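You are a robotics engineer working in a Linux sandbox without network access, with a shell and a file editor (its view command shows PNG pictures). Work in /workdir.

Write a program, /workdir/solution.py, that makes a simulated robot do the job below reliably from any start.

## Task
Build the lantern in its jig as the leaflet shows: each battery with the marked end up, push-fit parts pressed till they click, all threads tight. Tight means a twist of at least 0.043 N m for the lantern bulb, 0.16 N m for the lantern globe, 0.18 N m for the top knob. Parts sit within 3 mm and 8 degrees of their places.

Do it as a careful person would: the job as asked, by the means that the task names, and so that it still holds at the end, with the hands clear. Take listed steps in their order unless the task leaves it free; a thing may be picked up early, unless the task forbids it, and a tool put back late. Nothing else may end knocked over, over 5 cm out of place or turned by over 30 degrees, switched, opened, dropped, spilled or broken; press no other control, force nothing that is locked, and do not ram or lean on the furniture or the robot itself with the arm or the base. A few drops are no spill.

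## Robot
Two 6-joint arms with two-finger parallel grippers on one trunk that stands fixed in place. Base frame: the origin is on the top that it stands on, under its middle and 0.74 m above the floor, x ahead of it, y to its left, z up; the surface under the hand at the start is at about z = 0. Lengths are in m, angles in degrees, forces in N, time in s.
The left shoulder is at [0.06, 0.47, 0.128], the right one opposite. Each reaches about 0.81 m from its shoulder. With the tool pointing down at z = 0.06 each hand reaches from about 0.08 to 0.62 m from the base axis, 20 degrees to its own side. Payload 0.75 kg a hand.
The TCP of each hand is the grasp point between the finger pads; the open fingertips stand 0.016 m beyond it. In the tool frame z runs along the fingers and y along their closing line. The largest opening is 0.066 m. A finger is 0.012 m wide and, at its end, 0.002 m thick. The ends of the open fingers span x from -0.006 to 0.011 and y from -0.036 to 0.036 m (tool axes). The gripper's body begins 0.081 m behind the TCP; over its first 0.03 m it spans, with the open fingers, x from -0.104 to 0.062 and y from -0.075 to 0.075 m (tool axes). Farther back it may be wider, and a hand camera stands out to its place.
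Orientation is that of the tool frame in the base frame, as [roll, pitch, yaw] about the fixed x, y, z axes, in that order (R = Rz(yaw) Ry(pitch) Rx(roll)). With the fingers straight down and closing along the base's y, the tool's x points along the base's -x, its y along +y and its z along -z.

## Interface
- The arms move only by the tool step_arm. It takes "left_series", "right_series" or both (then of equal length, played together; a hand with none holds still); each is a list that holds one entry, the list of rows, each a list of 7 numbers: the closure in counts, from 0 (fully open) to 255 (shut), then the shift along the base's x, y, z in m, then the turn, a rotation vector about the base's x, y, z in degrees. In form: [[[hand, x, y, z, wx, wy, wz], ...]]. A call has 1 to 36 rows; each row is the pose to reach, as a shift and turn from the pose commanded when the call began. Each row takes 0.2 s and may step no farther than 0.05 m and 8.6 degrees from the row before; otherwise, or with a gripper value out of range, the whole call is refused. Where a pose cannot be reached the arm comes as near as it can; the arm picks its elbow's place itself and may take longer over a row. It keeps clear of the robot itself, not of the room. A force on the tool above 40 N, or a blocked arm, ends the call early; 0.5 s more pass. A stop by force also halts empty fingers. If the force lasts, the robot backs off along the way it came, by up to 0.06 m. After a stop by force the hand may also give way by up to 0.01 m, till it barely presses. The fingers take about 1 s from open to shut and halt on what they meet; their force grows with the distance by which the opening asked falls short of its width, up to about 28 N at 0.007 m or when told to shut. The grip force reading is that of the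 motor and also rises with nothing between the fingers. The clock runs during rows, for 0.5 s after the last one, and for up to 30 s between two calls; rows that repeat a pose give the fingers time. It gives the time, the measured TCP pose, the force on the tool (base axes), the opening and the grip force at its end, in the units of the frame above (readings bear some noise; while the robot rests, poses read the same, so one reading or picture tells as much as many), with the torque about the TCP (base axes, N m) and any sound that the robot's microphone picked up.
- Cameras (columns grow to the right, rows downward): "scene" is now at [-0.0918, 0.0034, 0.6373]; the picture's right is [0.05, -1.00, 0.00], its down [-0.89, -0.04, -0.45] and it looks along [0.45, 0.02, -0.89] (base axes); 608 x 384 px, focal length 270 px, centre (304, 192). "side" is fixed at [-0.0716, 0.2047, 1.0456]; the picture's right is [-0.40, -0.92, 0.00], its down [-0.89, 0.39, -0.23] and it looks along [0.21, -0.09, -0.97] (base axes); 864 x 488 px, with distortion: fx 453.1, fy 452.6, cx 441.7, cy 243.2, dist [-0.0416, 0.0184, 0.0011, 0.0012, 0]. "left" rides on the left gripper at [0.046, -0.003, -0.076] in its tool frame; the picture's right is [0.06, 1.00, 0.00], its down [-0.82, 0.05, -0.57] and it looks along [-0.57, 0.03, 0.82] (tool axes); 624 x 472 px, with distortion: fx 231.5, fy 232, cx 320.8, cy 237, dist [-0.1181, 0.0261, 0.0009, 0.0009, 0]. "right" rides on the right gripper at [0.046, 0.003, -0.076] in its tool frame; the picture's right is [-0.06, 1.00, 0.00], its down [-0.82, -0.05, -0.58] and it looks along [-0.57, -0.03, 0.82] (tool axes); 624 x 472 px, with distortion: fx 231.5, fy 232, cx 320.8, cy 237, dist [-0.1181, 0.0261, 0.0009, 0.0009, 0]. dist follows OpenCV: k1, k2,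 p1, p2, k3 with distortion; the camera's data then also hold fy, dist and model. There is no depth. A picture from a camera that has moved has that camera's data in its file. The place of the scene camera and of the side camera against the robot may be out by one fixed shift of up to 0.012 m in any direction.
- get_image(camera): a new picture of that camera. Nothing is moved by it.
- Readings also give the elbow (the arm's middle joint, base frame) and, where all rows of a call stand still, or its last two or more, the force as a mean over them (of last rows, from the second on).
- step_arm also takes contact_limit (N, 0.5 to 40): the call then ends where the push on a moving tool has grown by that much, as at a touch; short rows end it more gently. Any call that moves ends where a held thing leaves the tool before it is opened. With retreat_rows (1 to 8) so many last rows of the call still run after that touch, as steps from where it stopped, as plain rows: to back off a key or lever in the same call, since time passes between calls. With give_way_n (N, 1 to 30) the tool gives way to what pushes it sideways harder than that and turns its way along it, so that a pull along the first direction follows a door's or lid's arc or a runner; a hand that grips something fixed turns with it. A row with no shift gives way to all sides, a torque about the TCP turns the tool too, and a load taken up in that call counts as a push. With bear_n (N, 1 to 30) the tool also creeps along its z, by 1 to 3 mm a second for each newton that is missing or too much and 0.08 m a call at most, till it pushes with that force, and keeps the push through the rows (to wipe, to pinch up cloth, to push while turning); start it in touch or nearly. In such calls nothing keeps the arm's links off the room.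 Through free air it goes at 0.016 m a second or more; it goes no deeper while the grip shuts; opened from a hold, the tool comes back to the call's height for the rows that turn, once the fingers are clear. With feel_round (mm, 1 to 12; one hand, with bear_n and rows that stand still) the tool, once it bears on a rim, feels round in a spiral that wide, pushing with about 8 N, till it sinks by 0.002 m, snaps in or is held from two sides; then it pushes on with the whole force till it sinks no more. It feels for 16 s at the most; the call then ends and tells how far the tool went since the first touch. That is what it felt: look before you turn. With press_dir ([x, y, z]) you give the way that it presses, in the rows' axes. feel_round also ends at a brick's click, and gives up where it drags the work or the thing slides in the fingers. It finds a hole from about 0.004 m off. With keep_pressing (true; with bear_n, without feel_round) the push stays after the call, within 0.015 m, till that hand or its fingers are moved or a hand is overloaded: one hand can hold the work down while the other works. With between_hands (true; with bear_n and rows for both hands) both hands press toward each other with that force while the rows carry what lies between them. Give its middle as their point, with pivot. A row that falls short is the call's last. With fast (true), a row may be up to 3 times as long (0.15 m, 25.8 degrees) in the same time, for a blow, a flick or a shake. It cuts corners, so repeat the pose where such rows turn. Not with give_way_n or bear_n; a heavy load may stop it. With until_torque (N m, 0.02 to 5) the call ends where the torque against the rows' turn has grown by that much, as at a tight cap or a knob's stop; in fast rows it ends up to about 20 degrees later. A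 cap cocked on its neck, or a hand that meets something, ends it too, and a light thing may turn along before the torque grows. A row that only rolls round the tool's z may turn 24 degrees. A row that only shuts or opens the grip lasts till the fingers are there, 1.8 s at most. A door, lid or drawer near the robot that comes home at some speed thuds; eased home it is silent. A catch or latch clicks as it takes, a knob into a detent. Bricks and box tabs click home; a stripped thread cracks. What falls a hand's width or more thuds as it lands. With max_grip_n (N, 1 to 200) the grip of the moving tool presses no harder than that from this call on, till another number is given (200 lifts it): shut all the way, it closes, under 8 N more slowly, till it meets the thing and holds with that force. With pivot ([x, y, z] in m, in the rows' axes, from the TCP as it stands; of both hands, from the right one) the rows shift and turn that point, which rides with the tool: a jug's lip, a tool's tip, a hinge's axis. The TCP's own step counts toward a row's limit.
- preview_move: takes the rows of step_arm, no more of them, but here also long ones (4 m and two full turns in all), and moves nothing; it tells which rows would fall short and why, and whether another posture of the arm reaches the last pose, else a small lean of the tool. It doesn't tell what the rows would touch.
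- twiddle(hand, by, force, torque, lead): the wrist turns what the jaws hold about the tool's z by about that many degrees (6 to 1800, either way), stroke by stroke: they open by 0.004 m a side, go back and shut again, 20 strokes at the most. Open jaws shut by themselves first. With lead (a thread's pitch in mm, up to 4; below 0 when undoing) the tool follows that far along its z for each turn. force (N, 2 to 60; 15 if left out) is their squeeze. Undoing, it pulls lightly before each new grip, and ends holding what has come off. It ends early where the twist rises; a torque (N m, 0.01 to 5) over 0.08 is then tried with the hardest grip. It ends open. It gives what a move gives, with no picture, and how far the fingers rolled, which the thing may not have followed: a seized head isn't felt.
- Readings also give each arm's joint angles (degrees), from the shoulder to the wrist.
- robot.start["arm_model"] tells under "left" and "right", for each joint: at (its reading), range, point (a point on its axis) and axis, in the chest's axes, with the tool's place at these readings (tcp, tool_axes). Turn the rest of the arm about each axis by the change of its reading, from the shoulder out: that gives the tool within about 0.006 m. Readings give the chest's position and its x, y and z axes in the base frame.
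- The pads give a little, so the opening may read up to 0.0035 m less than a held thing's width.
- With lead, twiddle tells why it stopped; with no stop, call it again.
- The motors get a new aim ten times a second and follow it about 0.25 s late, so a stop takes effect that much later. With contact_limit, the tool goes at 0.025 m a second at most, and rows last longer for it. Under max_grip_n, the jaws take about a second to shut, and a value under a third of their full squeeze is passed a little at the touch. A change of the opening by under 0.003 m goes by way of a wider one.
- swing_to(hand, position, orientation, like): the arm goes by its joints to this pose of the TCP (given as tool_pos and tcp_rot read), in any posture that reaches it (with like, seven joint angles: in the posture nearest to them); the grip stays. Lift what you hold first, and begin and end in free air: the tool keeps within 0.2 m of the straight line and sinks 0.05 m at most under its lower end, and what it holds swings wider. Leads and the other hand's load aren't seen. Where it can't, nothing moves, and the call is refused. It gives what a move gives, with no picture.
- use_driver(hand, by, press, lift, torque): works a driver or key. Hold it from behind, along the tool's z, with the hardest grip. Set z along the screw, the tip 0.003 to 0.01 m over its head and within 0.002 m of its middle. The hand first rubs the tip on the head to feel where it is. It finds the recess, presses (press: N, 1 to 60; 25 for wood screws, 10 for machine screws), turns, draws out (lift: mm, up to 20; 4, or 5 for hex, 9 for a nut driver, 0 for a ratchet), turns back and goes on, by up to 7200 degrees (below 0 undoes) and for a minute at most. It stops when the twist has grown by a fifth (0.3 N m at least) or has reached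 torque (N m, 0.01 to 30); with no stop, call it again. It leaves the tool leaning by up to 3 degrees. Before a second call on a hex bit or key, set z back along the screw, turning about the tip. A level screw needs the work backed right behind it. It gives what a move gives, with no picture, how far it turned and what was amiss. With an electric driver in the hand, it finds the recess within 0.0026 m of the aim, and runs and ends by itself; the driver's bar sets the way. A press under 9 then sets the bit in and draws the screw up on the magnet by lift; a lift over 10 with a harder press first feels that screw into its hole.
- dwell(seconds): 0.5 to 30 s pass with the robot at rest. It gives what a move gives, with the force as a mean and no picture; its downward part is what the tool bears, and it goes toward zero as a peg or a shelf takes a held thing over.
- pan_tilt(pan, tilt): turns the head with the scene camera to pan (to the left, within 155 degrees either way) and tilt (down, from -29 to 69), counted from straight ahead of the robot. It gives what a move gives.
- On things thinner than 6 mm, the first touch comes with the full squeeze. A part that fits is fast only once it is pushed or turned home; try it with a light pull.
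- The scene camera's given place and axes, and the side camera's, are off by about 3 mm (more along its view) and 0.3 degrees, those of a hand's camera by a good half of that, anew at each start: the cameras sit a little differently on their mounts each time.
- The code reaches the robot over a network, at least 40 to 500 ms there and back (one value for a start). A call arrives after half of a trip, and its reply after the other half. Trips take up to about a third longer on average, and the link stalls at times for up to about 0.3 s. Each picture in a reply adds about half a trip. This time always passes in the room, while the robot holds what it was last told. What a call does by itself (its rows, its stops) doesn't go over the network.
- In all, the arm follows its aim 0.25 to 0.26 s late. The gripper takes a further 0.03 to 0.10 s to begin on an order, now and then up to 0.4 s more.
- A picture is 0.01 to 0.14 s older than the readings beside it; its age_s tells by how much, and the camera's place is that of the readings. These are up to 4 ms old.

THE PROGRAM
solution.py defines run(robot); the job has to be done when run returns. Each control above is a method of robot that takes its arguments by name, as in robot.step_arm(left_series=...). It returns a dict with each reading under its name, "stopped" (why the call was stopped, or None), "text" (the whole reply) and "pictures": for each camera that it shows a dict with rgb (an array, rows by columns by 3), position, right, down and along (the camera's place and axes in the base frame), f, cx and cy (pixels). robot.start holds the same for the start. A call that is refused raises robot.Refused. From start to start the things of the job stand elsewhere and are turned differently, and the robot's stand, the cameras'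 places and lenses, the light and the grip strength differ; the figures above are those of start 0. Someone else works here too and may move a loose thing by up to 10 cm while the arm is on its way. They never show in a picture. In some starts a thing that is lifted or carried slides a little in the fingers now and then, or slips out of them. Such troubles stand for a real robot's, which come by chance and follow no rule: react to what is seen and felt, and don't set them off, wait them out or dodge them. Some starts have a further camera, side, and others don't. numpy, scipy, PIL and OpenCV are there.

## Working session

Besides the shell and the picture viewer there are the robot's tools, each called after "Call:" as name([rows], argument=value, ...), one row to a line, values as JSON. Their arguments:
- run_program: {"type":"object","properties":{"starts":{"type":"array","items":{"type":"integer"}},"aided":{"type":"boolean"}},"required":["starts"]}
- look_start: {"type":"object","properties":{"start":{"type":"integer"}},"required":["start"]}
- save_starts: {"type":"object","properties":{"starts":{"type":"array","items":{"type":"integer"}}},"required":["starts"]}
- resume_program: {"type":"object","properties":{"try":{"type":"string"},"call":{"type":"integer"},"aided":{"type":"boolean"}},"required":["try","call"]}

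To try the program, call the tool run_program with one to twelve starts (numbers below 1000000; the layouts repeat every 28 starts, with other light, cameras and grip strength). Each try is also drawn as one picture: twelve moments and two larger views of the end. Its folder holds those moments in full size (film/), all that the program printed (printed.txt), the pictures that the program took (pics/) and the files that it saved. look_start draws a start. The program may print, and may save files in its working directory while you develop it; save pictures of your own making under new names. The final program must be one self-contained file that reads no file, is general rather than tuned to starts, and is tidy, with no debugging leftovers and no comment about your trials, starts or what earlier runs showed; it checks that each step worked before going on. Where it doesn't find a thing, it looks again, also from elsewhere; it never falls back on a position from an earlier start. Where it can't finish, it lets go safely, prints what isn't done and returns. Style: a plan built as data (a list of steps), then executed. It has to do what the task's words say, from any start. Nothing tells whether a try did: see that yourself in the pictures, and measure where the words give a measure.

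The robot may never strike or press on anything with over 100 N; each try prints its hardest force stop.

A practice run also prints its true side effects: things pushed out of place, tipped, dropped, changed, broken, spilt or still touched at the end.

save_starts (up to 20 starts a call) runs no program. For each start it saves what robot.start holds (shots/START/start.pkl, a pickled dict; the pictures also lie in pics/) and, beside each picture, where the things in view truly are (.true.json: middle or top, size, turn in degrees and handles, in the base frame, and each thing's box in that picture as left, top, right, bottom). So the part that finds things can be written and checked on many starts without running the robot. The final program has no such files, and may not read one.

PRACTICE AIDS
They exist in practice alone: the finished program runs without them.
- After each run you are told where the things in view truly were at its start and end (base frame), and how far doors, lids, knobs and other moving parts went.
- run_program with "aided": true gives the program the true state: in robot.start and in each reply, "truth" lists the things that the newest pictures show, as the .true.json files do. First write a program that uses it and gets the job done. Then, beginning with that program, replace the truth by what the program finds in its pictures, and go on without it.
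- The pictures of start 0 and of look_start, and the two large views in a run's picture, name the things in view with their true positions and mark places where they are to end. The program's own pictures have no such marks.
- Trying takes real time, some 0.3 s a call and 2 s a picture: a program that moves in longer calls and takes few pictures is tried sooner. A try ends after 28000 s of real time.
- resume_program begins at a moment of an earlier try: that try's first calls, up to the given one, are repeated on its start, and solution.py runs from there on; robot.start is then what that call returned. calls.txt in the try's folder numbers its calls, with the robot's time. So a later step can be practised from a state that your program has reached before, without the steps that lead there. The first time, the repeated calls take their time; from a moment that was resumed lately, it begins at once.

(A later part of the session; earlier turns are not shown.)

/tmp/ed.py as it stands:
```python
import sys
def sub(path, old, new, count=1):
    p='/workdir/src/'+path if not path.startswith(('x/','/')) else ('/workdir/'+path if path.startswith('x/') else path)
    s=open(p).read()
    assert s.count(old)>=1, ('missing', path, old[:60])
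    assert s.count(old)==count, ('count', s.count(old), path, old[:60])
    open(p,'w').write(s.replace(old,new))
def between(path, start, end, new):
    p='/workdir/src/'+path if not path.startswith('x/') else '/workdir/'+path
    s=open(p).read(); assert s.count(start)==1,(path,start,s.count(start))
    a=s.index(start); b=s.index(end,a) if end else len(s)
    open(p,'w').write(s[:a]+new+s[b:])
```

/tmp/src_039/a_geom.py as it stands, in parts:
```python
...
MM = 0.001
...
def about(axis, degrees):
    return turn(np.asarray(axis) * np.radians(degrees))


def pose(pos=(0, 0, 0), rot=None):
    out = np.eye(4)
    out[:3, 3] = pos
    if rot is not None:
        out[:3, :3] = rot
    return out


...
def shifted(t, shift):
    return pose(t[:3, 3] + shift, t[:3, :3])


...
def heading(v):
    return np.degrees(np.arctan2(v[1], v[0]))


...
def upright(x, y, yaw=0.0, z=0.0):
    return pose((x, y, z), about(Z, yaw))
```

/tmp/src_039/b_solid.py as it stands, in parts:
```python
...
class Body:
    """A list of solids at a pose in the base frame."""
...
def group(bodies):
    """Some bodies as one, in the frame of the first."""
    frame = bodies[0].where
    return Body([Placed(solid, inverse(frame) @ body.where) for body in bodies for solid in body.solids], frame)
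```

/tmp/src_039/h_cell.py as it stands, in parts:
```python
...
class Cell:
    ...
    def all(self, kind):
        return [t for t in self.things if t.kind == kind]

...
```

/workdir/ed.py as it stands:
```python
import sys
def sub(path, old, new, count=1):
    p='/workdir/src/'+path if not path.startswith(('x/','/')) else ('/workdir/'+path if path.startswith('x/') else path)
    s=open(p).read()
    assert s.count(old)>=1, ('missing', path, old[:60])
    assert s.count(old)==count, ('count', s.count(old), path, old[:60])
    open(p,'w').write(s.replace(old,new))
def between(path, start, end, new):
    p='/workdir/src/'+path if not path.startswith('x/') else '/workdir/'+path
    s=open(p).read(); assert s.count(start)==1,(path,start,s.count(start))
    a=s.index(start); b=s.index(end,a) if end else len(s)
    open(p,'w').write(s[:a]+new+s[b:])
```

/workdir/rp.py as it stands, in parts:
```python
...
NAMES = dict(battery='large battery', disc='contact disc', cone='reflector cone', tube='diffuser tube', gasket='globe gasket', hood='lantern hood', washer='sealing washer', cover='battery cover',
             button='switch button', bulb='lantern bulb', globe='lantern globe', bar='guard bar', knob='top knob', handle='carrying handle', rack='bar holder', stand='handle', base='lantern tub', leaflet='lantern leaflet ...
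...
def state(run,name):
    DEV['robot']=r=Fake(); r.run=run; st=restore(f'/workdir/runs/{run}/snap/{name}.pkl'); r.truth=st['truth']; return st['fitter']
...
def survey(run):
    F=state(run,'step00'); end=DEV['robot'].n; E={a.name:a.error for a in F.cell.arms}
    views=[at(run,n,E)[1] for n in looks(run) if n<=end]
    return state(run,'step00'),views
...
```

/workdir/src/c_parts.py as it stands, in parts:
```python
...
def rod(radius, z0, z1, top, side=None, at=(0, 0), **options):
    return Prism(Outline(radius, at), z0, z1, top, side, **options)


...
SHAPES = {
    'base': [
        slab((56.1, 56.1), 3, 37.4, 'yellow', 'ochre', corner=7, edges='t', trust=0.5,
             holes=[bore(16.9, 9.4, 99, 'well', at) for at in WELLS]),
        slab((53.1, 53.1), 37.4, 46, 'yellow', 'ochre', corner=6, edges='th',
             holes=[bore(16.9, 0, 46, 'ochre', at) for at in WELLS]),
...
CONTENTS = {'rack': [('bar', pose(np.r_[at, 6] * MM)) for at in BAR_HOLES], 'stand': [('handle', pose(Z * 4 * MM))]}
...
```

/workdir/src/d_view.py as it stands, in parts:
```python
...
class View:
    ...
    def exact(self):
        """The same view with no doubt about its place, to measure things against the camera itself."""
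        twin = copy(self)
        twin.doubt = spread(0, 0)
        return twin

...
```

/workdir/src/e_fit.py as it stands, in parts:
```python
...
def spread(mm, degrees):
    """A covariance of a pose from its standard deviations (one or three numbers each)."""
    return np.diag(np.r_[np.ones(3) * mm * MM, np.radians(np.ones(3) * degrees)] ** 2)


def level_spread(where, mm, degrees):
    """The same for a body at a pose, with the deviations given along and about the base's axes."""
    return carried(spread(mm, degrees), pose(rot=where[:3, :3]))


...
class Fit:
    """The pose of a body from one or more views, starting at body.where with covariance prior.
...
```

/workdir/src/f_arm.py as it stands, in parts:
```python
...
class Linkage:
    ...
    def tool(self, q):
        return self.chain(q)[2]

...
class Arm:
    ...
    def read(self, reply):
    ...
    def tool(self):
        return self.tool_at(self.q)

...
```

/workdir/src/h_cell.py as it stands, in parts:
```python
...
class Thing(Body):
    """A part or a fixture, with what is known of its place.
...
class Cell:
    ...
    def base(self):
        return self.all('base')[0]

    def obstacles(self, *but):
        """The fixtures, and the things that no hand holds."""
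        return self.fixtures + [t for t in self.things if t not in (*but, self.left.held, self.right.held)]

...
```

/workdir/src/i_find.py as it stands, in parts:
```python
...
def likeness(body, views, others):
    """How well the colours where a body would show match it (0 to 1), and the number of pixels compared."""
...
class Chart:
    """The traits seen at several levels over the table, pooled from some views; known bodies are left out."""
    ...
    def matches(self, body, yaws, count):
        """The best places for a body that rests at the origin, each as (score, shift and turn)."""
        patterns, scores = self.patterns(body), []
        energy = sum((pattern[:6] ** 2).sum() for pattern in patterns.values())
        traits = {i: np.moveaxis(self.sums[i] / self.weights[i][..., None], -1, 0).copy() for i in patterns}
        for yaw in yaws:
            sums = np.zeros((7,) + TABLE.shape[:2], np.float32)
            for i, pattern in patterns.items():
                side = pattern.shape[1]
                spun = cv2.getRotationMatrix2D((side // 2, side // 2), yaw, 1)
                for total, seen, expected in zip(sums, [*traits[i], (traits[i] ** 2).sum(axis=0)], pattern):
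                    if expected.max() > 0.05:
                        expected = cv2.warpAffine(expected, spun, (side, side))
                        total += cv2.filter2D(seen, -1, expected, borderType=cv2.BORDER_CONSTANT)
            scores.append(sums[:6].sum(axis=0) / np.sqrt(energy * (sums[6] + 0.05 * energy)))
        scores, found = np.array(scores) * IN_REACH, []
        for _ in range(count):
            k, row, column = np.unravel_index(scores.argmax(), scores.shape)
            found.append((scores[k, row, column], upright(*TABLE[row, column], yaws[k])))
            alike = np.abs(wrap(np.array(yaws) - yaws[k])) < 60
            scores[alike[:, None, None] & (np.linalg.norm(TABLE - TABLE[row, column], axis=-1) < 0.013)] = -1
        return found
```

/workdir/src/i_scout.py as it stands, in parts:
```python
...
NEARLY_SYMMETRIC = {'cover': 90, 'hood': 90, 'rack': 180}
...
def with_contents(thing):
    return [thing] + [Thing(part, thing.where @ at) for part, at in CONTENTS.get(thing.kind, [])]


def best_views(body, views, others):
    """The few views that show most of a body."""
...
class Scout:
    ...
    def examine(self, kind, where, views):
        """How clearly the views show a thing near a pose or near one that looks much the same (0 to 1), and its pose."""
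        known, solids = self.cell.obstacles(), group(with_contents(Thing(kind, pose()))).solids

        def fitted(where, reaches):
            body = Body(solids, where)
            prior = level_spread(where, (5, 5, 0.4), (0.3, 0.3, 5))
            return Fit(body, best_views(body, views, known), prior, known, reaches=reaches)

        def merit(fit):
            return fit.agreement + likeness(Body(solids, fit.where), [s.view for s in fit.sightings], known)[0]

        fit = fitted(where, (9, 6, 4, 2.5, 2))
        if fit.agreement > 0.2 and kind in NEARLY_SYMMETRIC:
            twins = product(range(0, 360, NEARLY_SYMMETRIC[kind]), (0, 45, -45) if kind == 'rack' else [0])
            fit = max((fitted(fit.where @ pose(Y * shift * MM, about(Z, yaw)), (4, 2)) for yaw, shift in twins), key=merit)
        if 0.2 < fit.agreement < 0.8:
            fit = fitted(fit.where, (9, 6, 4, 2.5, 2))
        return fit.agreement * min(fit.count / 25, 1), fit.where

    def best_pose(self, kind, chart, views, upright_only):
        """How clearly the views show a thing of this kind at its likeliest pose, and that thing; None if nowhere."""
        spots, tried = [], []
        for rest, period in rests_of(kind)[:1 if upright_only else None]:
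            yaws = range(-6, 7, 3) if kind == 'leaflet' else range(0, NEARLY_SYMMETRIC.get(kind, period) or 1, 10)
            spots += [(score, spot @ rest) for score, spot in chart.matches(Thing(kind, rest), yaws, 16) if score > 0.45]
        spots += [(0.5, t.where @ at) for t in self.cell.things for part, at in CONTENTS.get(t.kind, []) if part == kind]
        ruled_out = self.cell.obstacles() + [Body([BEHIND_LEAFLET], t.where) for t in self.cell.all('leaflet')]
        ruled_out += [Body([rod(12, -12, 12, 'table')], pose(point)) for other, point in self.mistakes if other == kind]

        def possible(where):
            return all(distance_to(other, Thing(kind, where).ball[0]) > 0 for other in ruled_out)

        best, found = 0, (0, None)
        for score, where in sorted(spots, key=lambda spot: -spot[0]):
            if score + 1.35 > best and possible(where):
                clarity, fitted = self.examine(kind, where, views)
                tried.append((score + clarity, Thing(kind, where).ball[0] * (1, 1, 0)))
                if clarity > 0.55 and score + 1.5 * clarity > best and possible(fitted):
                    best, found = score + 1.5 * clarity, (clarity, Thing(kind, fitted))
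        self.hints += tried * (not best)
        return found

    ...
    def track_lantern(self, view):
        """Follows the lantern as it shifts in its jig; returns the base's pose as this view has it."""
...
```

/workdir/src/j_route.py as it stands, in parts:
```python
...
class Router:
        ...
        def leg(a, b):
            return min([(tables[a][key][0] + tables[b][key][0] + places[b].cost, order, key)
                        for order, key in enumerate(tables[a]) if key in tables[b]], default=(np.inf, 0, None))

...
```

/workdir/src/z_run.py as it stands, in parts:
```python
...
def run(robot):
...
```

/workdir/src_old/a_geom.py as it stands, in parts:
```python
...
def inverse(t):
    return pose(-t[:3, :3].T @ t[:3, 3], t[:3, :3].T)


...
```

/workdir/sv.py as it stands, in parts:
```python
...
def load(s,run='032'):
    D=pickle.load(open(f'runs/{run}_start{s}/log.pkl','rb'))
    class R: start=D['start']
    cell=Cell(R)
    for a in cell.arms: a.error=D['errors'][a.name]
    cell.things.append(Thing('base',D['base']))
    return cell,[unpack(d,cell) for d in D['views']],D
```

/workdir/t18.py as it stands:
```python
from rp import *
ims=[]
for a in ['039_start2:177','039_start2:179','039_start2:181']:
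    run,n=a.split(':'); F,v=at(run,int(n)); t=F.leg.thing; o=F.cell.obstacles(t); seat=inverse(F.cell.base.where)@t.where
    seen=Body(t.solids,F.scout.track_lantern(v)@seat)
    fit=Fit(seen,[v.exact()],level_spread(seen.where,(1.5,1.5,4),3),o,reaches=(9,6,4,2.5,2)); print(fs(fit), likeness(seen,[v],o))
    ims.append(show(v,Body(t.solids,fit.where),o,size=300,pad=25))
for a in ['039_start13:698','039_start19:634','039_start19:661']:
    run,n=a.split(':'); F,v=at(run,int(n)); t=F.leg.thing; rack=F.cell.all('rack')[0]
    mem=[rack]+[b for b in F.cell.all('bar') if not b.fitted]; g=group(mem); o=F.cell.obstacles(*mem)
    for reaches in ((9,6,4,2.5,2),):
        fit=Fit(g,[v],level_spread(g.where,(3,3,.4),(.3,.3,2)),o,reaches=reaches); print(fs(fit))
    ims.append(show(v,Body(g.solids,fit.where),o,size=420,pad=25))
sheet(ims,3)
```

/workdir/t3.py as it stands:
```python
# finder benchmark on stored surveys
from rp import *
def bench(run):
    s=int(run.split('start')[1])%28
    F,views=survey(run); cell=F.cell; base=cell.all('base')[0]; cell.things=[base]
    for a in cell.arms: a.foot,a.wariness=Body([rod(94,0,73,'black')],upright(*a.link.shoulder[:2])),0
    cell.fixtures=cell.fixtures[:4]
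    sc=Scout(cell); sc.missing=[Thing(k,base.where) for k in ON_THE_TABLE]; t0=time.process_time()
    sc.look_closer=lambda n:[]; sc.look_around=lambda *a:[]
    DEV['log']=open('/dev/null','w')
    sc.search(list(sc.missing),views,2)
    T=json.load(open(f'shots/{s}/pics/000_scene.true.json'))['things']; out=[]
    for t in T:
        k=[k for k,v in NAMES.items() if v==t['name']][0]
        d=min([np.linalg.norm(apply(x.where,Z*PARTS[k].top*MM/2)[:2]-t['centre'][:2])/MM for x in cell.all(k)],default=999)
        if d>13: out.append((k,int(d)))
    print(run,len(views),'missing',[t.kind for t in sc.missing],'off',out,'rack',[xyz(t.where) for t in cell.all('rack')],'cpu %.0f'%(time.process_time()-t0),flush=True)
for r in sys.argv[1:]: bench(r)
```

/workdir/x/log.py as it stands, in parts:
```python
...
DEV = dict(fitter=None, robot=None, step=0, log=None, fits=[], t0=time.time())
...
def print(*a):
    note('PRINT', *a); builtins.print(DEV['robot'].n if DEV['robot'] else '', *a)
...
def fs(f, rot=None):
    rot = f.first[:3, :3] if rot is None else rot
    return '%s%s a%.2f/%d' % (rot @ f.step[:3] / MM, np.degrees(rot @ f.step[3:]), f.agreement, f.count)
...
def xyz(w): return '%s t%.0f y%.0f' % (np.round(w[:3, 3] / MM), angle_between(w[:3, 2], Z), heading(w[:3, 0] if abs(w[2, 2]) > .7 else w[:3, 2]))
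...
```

View /workdir/v/a.png

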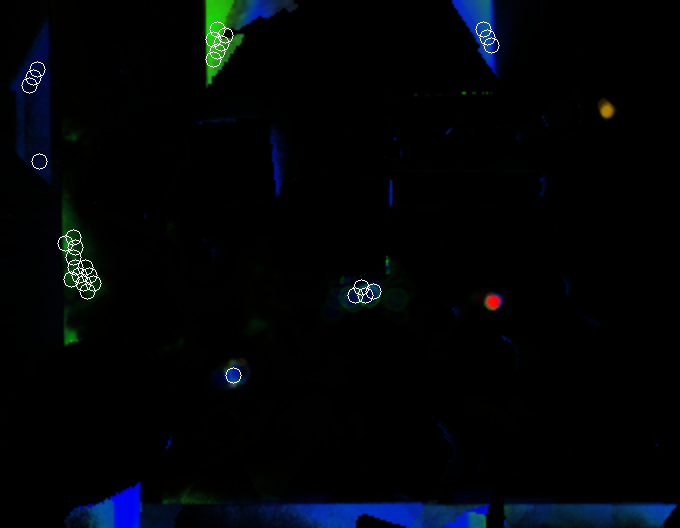

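```bash
cd /workdir; cat > t21.py <<'E'
from rp import *
def bench(run,kinds):
    s=int(run.split('start')[1])%28
    F,views=survey(run); cell=F.cell; T=json.load(open(f'shots/{s}/pics/000_scene.true.json'))['things']; out=[]
    tr={k:[np.array(t['centre'][:2]) for t in T if t['name']==NAMES[k]][0] for k in kinds}
    cell.things=[t for t in cell.things if t.kind not in ('cone','tube','bulb','button')]
    ch=Chart(views,cell.obstacles())
    for k in tr:
        for sc,w in ch.matches(Thing(k,pose()),[0],40):
            if np.linalg.norm(w[:2,3]-tr[k])<.02:
                c,f=F.scout.examine(k,w,views); cs=[]
                for d in ((4,0),(-4,0),(0,4),(0,-4)): cs.append(F.scout.examine(k,shifted(w,np.r_[d,0]*MM),views)[0])
                out.append('%s %.2f: %.2f moved %s %s'%(k,sc,c,((f-w)[:3,3]/MM).round(),np.round(cs,2).tolist())); break
    print(run,*out,sep=' | ',flush=True)
for r in sys.argv[1:]: bench(r,('cone','tube'))
E
python3 t21.py 039_start{9,0,2,13,18,19} > /tmp/a.txt & python3 t21.py 038_start{1,3,5,6,7,10,11}; wait; cat /tmp/a.txt
```

```text
038_start1 | cone 0.75: 0.85 moved [-3.  3.  0.] [0.85, 0.84, 0.85, 0.85] | tube 0.76: 0.90 moved [-0. -1.  0.] [0.9, 0.9, 0.9, 0.9]
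038_start3 | cone 0.67: 0.68 moved [ 0. -8. -0.] [0.68, 0.68, 0.68, 0.68] | tube 0.70: 0.79 moved [-1. -0. -0.] [0.79, 0.8, 0.79, 0.8]
038_start5 | cone 0.67: 0.67 moved [-3.  1. -0.] [0.67, 0.68, 0.67, 0.67] | tube 0.71: 0.82 moved [1. 0. 0.] [0.81, 0.81, 0.81, 0.8]
038_start6 | cone 0.77: 0.74 moved [-2.  4.  0.] [0.73, 0.93, 0.92, 0.92] | tube 0.75: 0.97 moved [ 1. -2. -0.] [0.97, 0.91, 0.91, 0.93]
038_start7 | cone 0.79: 0.87 moved [-1.  1. -0.] [0.87, 0.87, 0.87, 0.87] | tube 0.70: 0.84 moved [-2.  0.  0.] [0.85, 0.84, 0.84, 0.84]
038_start10 | cone 0.70: 0.83 moved [-4.  4. -0.] [0.67, 0.83, 0.83, 0.34] | tube 0.72: 0.95 moved [ 2. -1.  0.] [0.95, 0.95, 0.95, 0.95]
038_start11 | cone 0.70: 0.88 moved [-2.  3. -0.] [0.88, 0.88, 0.88, 0.69] | tube 0.75: 0.86 moved [-0. -1. -0.] [0.87, 0.86, 0.87, 0.87]
039_start9 | cone 0.62: 0.47 moved [ 0. -4. -1.] [0.71, 0.45, 0.44, 0.71] | tube 0.81: 0.90 moved [-1. -0.  0.] [0.9, 0.9, 0.9, 0.9]
039_start0 | cone 0.72: 0.83 moved [ 1.  3. -0.] [0.83, 0.82, 0.87, 0.81] | tube 0.72: 0.87 moved [0. 1. 0.] [0.87, 0.86, 0.87, 0.87]
039_start2 | cone 0.67: 0.81 moved [ 4.  5. -0.] [0.81, 0.56, 0.82, 0.7] | tube 0.64: 0.77 moved [0. 2. 0.] [0.78, 0.78, 0.77, 0.79]
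039_start13 | cone 0.75: 0.88 moved [ 1.  1. -0.] [0.88, 0.89, 0.89, 0.88] | tube 0.74: 0.84 moved [-1. -0.  0.] [0.84, 0.84, 0.84, 0.84]
039_start18 | cone 0.64: 0.68 moved [7. 2. 0.] [0.73, 0.43, 0.63, 0.32] | tube 0.73: 0.89 moved [ 1. -1.  0.] [0.88, 0.89, 0.89, 0.88]
039_start19 | cone 0.65: 0.83 moved [-1.  2.  0.] [0.84, 0.84, 0.84, 0.84] | tube 0.73: 0.77 moved [ 1. -1. -0.] [0.77, 0.77, 0.78, 0.79]
```

```bash
cd /workdir; python3 - <<'E'
from ed import *
sub('i_find.py','''            scores.append(sums[:6].sum(axis=0) / np.sqrt(energy * (sums[6] + 0.05 * energy)))
''','''            score = sums[:6].sum(axis=0) / np.sqrt(energy * (sums[6] + 0.05 * energy))
            scores.append(score * (score == cv2.dilate(score, np.ones((3, 3)))))
''')
sub('i_scout.py','''        if 0.2 < fit.agreement < 0.8:
            fit = fitted(fit.where, (9, 6, 4, 2.5, 2))
''','''        if 0.2 < fit.agreement < 0.8:
            shifts = [0 * X] + [about(Z, 90 * i) @ X * 5 * MM for i in range(4 * (fit.agreement > 0.35))]
            fit = max((fitted(shifted(fit.where, shift), (9, 6, 4, 2.5, 2)) for shift in shifts), key=lambda fit: fit.agreement)
''')
sub('i_scout.py',"yaws, 16) if score > 0.45]","yaws, 20) if score > 0.45]")
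E
python3 t3.py 039_start{9,0,2,13,18,19} > /tmp/a.txt 2>&1 & timeout 570 python3 t3.py 038_start{1,3,5,6,7}; cat /tmp/a.txt
```

```text
038_start1 24 missing [] off [] rack ['[363. -93.   0.] t0 y-174'] cpu 73
038_start3 25 missing [] off [] rack ['[ 377. -114.    1.] t0 y-1'] cpu 51
038_start5 26 missing [] off [] rack ['[416. -86.   2.] t0 y0'] cpu 65
038_start6 24 missing [] off [] rack ['[ 341. -104.   -1.] t0 y2'] cpu 70
038_start7 26 missing [] off [] rack ['[393. -86.   0.] t0 y6'] cpu 72
039_start9 35 missing [] off [] rack ['[399. -80.   1.] t0 y1'] cpu 65
039_start0 25 missing [] off [] rack ['[338. -95.   0.] t0 y11'] cpu 47
039_start2 29 missing [] off [] rack ['[387. -94.  -0.] t0 y-10'] cpu 60
039_start13 28 missing [] off [] rack ['[314. -94.   1.] t0 y-5'] cpu 61
039_start18 27 missing [] off [] rack ['[ 412. -107.    1.] t0 y-0'] cpu 55
```

```bash
cd /workdir; cat > t22.py <<'E'
from rp import *
def bench(run):
    F,views=survey(run); cell=F.cell; rack=cell.all('rack')[0]; cell.things=[cell.base]+cell.all('leaflet')[:0]; known=cell.obstacles()
    s=int(run.split('start')[1])%28; T=json.load(open(f'shots/{s}/pics/000_scene.true.json'))['things']
    b=[np.array(t['centre'][:2]) for t in T if t['name']=='guard bar']; 
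    where=upright(*b[1],heading(b[0]-b[1])-90); solids=group(with_contents(Thing('rack',pose()))).solids; out=[]
    def fitted(where,reaches,vs=None):
        body=Body(solids,where); return Fit(body,vs or best_views(body,views,known),level_spread(where,(5,5,.4),(.3,.3,5)),known,reaches=reaches)
    f=max((fitted(shifted(where,np.r_[d,0]*MM),(9,6,4,2.5,2)) for d in ((0,0),(-5,0),(5,0))),key=lambda f:f.agreement)
    vs=[s.view for s in f.sightings]
    for mode in (0,1):
      for yaw in (0,180):
        g=fitted(f.where@pose(rot=about(Z,yaw)),(4,2),vs if mode else None); out.append('%.2f+%.2f'%(g.agreement,likeness(Body(solids,g.where),[s.view for s in g.sightings],known)[0]))
    # end holes only
    for y in (-90,90):
        at=f.where@pose((0,y*MM,0)); r=Thing('rack',f.where); bars=[Thing('bar',f.where@a) for _,a in CONTENTS['rack'][:3]]
        bar=Thing('bar',at@pose(Z*6*MM)); o=known+[r]+bars; vv=best_views(bar,views,o)
        g=Fit(bar,vv,level_spread(bar.where,(1,1,.4),.5),o,reaches=(3,2)); out.append('bar%d %.2f L%.2f'%(y,g.agreement,likeness(bar,vv,o)[0]))
    print(run,*out,sep=' | ',flush=True)
for r in sys.argv[1:]: bench(r)
E
python3 t22.py 039_start{9,0,2,13,18,19} > /tmp/a.txt 2>&1 & python3 t22.py 038_start{1,3,5,6,7,10,11}; wait; cat /tmp/a.txt
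```

```text
038_start1 | 0.78+0.85 | 0.64+0.90 | 0.78+0.85 | 0.62+0.78 | bar-90 0.64 L0.53 | bar90 0.14 L0.36
038_start3 | 0.81+0.88 | 0.66+0.85 | 0.81+0.88 | 0.66+0.85 | bar-90 0.77 L0.62 | bar90 0.14 L0.31
038_start5 | 0.76+0.87 | 0.60+0.89 | 0.76+0.87 | 0.62+0.85 | bar-90 0.77 L0.61 | bar90 0.03 L0.33
038_start6 | 0.75+0.91 | 0.58+0.89 | 0.75+0.91 | 0.63+0.90 | bar-90 0.66 L0.56 | bar90 0.11 L0.21
038_start7 | 0.80+0.91 | 0.68+0.90 | 0.82+0.92 | 0.70+0.90 | bar-90 0.44 L0.67 | bar90 0.27 L0.36
038_start10 | 0.77+0.89 | 0.61+0.86 | 0.77+0.89 | 0.63+0.87 | bar-90 0.64 L0.69 | bar90 0.18 L0.41
038_start11 | 0.78+0.86 | 0.68+0.89 | 0.78+0.86 | 0.64+0.82 | bar-90 0.58 L0.60 | bar90 0.22 L0.38
039_start9 | 0.78+0.91 | 0.65+0.91 | 0.78+0.91 | 0.65+0.91 | bar-90 0.73 L0.67 | bar90 0.14 L0.29
039_start0 | 0.82+0.85 | 0.69+0.89 | 0.82+0.85 | 0.68+0.81 | bar-90 0.82 L0.66 | bar90 0.10 L0.32
039_start2 | 0.79+0.89 | 0.66+0.88 | 0.79+0.89 | 0.66+0.88 | bar-90 0.76 L0.44 | bar90 0.19 L0.39
039_start13 | 0.77+0.89 | 0.63+0.88 | 0.77+0.89 | 0.61+0.86 | bar-90 0.039_start19 26 missing [] of039_start18 | 0.80+0.89 | 0.60+0.82 | 0.80+0.89 | 0.64+0.85 | bar-90 0.75 L0.63 | bar90 0.14 L0.40
039_start19 | 0.62+0.90 | 0.54+0.89 | 0.62+0.90 | 0.54+0.89 | bar-90 0.52 L0.50 | bar90 0.19 L0.35
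```

```bash
cd /workdir; python3 - <<'E'
from ed import *
between('i_scout.py','''        def fitted(where, reaches):
            body = Body(solids, where)''','    def best_pose(','''        def fitted(where, reaches=(9, 6, 4, 2.5, 2), chosen=None):
            body = Body(solids, where)
            prior = level_spread(where, (5, 5, 0.4), (0.3, 0.3, 5))
            return Fit(body, chosen or best_views(body, views, known), prior, known, reaches=reaches)

        def refined(fit):
            shifts = [0 * X] * (0.2 < fit.agreement < 0.8) + [5 * X, -5 * X, 5 * Y, -5 * Y] * (0.35 < fit.agreement < 0.75)
            return max([fit] + [fitted(shifted(fit.where, shift * MM)) for shift in shifts], key=lambda fit: fit.agreement)

        def best_twin(fit, shifts):
            chosen = [sighting.view for sighting in fit.sightings]
            twins = [fitted(fit.where @ pose(Y * shift * MM, about(Z, yaw)), (4, 2), chosen)
                     for yaw, shift in product(range(0, 360, NEARLY_SYMMETRIC[kind]), shifts)]
            return max(twins, key=lambda twin: twin.agreement + likeness(Body(solids, twin.where), chosen, known)[0])

        fit = fitted(where)
        if fit.agreement > 0.2 and kind in NEARLY_SYMMETRIC:
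            fit = best_twin(refined(best_twin(fit, (0, 45, -45) if kind == 'rack' else [0])), [0])
        else:
            fit = refined(fit)
        return fit.agreement * min(fit.count / 25, 1), fit.where

''')
sub('/workdir/t3.py',"'rack',[xyz(t.where) for t in cell.all('rack')]","[k+xyz(t.where) for k in ('rack','cover','hood') for t in cell.all(k)],[(k,round(t['yaw'])) for k in ('cover','hood') for t in T if t['name']==NAMES[k]]")
E
python3 t3.py 039_start{9,0,2,13,18,19} > /tmp/a.txt 2>&1 & timeout 570 python3 t3.py 038_start{1,3,5,6,7} > /tmp/b.txt; cat /tmp/a.txt /tmp/b.txt | sed 's/\. / /g; s/\.\]/]/g; s/  */ /g'
```

```text
039_start9 35 missing [] off [] ['rack[399 -79 1] t0 y1', 'cover[439 271 -1] t0 y6', 'hood[416 421 -1] t0 y-114'] [('cover', -85), ('hood', -25)] cpu 56
039_start0 25 missing [] off [] ['rack[338 -95 0] t0 y11', 'cover[400 281 -1] t0 y-0', 'hood[321 434 -2] t0 y-124'] [('cover', -90), ('hood', 146)] cpu 44
039_start2 29 missing [] off [] ['rack[387 -94 -0] t0 y-10', 'cover[357 265 -1] t0 y7', 'hood[368 435 -0] t0 y15'] [('cover', -83), ('hood', -76)] cpu 55
039_start13 28 missing [] off [] ['rack[313 -94 1] t0 y-5', 'cover[425 282 -2] t0 y90', 'hood[439 439 -2] t0 y89'] [('cover', 0), ('hood', 179)] cpu 52
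039_start18 27 missing [] off [] ['rack[ 412 -107 1] t0 y-0', 'cover[435 261 -1] t0 y8', 'hood[520 424 -1] t0 y156'] [('cover', -82), ('hood', -114)] cpu 45
038_start1 24 missing [] off [] ['rack[362 -93 1] t0 y6', 'cover[366 268 -0] t0 y167', 'hood[489 414 1] t0 y97'] [('cover', 77), ('hood', -173)] cpu 62
038_start3 25 missing [] off [] ['rack[ 377 -114 1] t0 y-1', 'cover[309 336 0] t0 y-1', 'hood[497 426 1] t0 y59'] [('cover', -91), ('hood', -31)] cpu 49
038_start5 26 missing [] off [] ['rack[416 -86 2] t0 y0', 'cover[436 286 -2] t0 y2', 'hood[443 446 -2] t0 y-144'] [('cover', -88), ('hood', -54)] cpu 58
038_start6 24 missing [] off [] ['rack[ 341 -104 -1] t0 y2', 'cover[403 251 -1] t0 y-3', 'hood[471 423 -0] t0 y83'] [('cover', -93), ('hood', -7)] cpu 62
038_start7 26 missing [] off [] ['rack[393 -86 -0] t0 y6', 'cover[449 260 -1] t0 y2', 'hood[440 430 -2] t0 y-97'] [('cover', -88), ('hood', 172)] cpu 52
```

```bash
cd /workdir; python3 mock.py 039_start18 0 20 2>&1 | grep -E "WAY|PRINT|Error|line|NO|STEP 19" | cut -c1-150 | head & python3 t18.py | grep -v lantern | head -3; wait; free -m
```

```text
[-0.5 -1.1 -3.2][ 0.4 -1.3 -0. ] a0.98/56 (np.float64(0.7258877439518989), 2540)
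[-0.6 -1.7 -5.2][-2.3 -0.2  0. ] a0.95/56 (np.float64(0.870913010760675), 920)
[ 0.4 -1.2 -4.7][-2.7 -2.4  0. ] a1.00/49 (np.float64(0.5707085123719478), 956)
 135 WAY OUT ('knob', 'left', 0, '[220. -40.   0.] t0 y-75') cpu 13
 150 WAY OUT None cpu 12
 312 WAY OUT None cpu 5
 533 == STEP 19 handle clock 0 real 96 cpu 95
               total        used        free      shared  buff/cache   available
Mem:            3984         348        3414          13         452        3636
Swap:              0           0           0
```

```bash
cd /workdir; python3 - <<'E'
from rp import *
state('039_start2','step04'); print([(t['centre'],t['tilt'],t['size']) for t in DEV['robot'].truth if 'batt' in t['name'] and 'large' in t['name']])
for R in (16.4,16,15.6):
  for a in ['039_start2:177','039_start2:179','039_start2:181']:
    run,n=a.split(':'); F,v=at(run,int(n)); t=F.leg.thing; o=F.cell.obstacles(t); seat=inverse(F.cell.base.where)@t.where
    DEV['log']=open('/dev/null','w')
    seen=Body([rod(R,0,1.2,'white',edges='b'),rod(16.4,1.2,45.7,'red',edges='tf')]+t.solids[1:],F.scout.track_lantern(v)@seat)
    fit=Fit(seen,[v.exact()],level_spread(seen.where,(1.5,1.5,4),3),o,reaches=(9,6,4,2.5,2)); print(R,fs(fit))
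E
```

```text
[([0.321, 0.138, 0.041], 0, [0.033, 0.033, 0.061]), ([0.367, 0.092, 0.041], 0, [0.033, 0.033, 0.061]), ([0.367, 0.138, 0.041], 180, [0.033, 0.033, 0.061]), ([0.321, 0.091, 0.041], 180, [0.033, 0.033, 0.061])]
16.4 [-0.6 -1.  -3.7][-4.1 -0.8 -0. ] a0.95/58
16.4 [-0.6 -1.7 -5.2][-2.3 -0.   0. ] a0.94/56
16.4 [ 0.3 -1.2 -4.3][-2.  -2.3 -0. ] a0.96/56
16 [-0.2 -0.8 -0.4][0.6 0.5 0. ] a0.94/51
16 [-0.4 -0.8 -1.4][-4.7  0.1 -0. ] a0.96/59
16 [-0.3 -0.5 -0.7][-2.8 -2.9 -0. ] a0.90/62
15.6 [ 0.4 -0.2  5. ][ 5.  -3.5 -0. ] a1.00/49
15.6 [0.3 1.1 7.1][ 1.1 -1.3 -0. ] a0.86/50
15.6 [-1.6  1.   7.1][ 1.4 -1.2  0. ] a0.84/50
```

```bash
cd /workdir; cat > t23.py <<'E'
from rp import *
import re
tail=SHAPES['battery'][2:]
V={'old':[rod(16.4,0,45.7,'red')],'caps':[rod(16.4,0,45.7,'white','red')],'plate':[rod(16,0,1,'white',edges='b'),rod(16.4,1,45.7,'red',edges='tf')],'caps16.2':[rod(16.15,0,1,'white','red',edges='b'),rod(16.4,1,45.7,'white','red',edges='tf')]}
R={k:{'sighted':[],'hold':[]} for k in V}
for run in sys.argv[1:]:
    for l in open(f'runs/{run}/log.txt'):
        if 'STEP 4' in l: break
        w=l.split()
        if w[1] in('sighted','hold') and (w[1]=='hold' or w[2]=='battery'):
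            F,v=at(run,int(w[0])); DEV['log']=open('/dev/null','w'); t=F.leg.thing
            for k in V:
                if w[1]=='hold': b=Body(V[k]+tail,F.leg.arm.tool@F.leg.anchor); f=Fit(b,[v.exact()],spread(1.2,1.5),F.cell.obstacles())
                else: b=Body(V[k]+tail,t.where); f=Fit(b,[v],level_spread(b.where,(3,3,.4),(.3,.3,3)),F.cell.obstacles(t),reaches=(9,6,4,2.5,2))
                R[k][w[1]].append((f.agreement,np.linalg.norm(f.step[:3])/MM))
for k in V:
    for m,a in R[k].items(): a=np.array(a); print(k,m,len(a),np.round(np.percentile(a[:,0],[0,10,50])*100),'step',np.percentile(a[:,1],[50,90,100]))
E
python3 t23.py 039_start{0,2,9,13,18,19}
```

```text
old sighted 58 [ 0. 70. 88.] step [ 1.2  2.9 11.7]
old hold 79 [36. 67. 82.] step [1.3 2.9 4.6]
caps sighted 58 [ 0. 72. 88.] step [ 1.1  2.9 11.7]
caps hold 79 [34. 60. 80.] step [1.5 3.5 5.5]
plate sighted 58 [ 0. 70. 88.] step [ 1.1  2.9 11.9]
plate hold 79 [32. 61. 79.] step [1.3 3.2 6.1]
caps16.2 sighted 58 [ 0. 72. 87.] step [ 1.   2.9 11.9]
caps16.2 hold 79 [24. 53. 80.] step [1.4 3.3 6.1]
```

```bash
cd /workdir; python3 - <<'E'
import re
s=open('t23.py').read()
s=re.sub(r"V=\{.*\}\n","V={'m16':[rod(16,0,1,'mirror',edges='b'),rod(16.4,1,45.7,'mirror','red',edges='tf')],'m16.4':[rod(16.4,0,45.7,'mirror','red')],'mplate':[rod(16,0,1,'mirror',edges='b'),rod(16.4,1,45.7,'red',edges='tf')]}\n",s,1)
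open('t23.py','w').write(s)
E
python3 t23.py 039_start{0,2,9,13,18,19}
```

```text
m16 sighted 58 [ 0. 69. 87.] step [ 1.   2.9 11.9]
m16 hold 79 [32. 69. 83.] step [1.3 2.9 6.1]
m16.4 sighted 58 [ 0. 75. 89.] step [ 1.   2.9 11.7]
m16.4 hold 79 [36. 67. 85.] step [1.4 3.3 4.6]
mplate sighted 58 [ 0. 72. 88.] step [ 1.   2.9 11.9]
mplate hold 79 [32. 69. 84.] step [1.3 2.9 6.1]<stdin>:3: DeprecationWarning: 'count' is passed as positional argument
```

```bash
cd /workdir; python3 - <<'E'
from ed import *
sub('c_parts.py',"""rod(16, 0, 1, 'white', edges='b'), rod(16.4, 1, 45.7, 'red'), rod(16.4, 45.7, 59.6, 'white', edges='tf'),
                rod(4.7""","""rod(16, 0, 1, 'mirror', edges='b'), rod(16.4, 1, 45.7, 'red', edges='tf'),
                rod(16.4, 45.7, 59.6, 'white', edges='tf'), rod(4.7""")
E
python3 t18.py | grep -v lantern | head -3 | cut -c1-50; python3 t3.py 039_start2 | cut -c1-60; ./mk.sh
```

```text
[-0.2 -0.8 -0.3][0.6 0.5 0. ] a0.92/52 (np.float64
[-0.4 -0.8 -1.4][-4.9  0.1 -0. ] a0.96/60 (np.floa
[-0.3 -0.5 -0.9][-2.5 -2.8 -0. ] a0.97/65 (np.floa
039_start2 29 missing [] off [] ['rack[387. -94.  -0.] t0 y-
built 2434 lines
```

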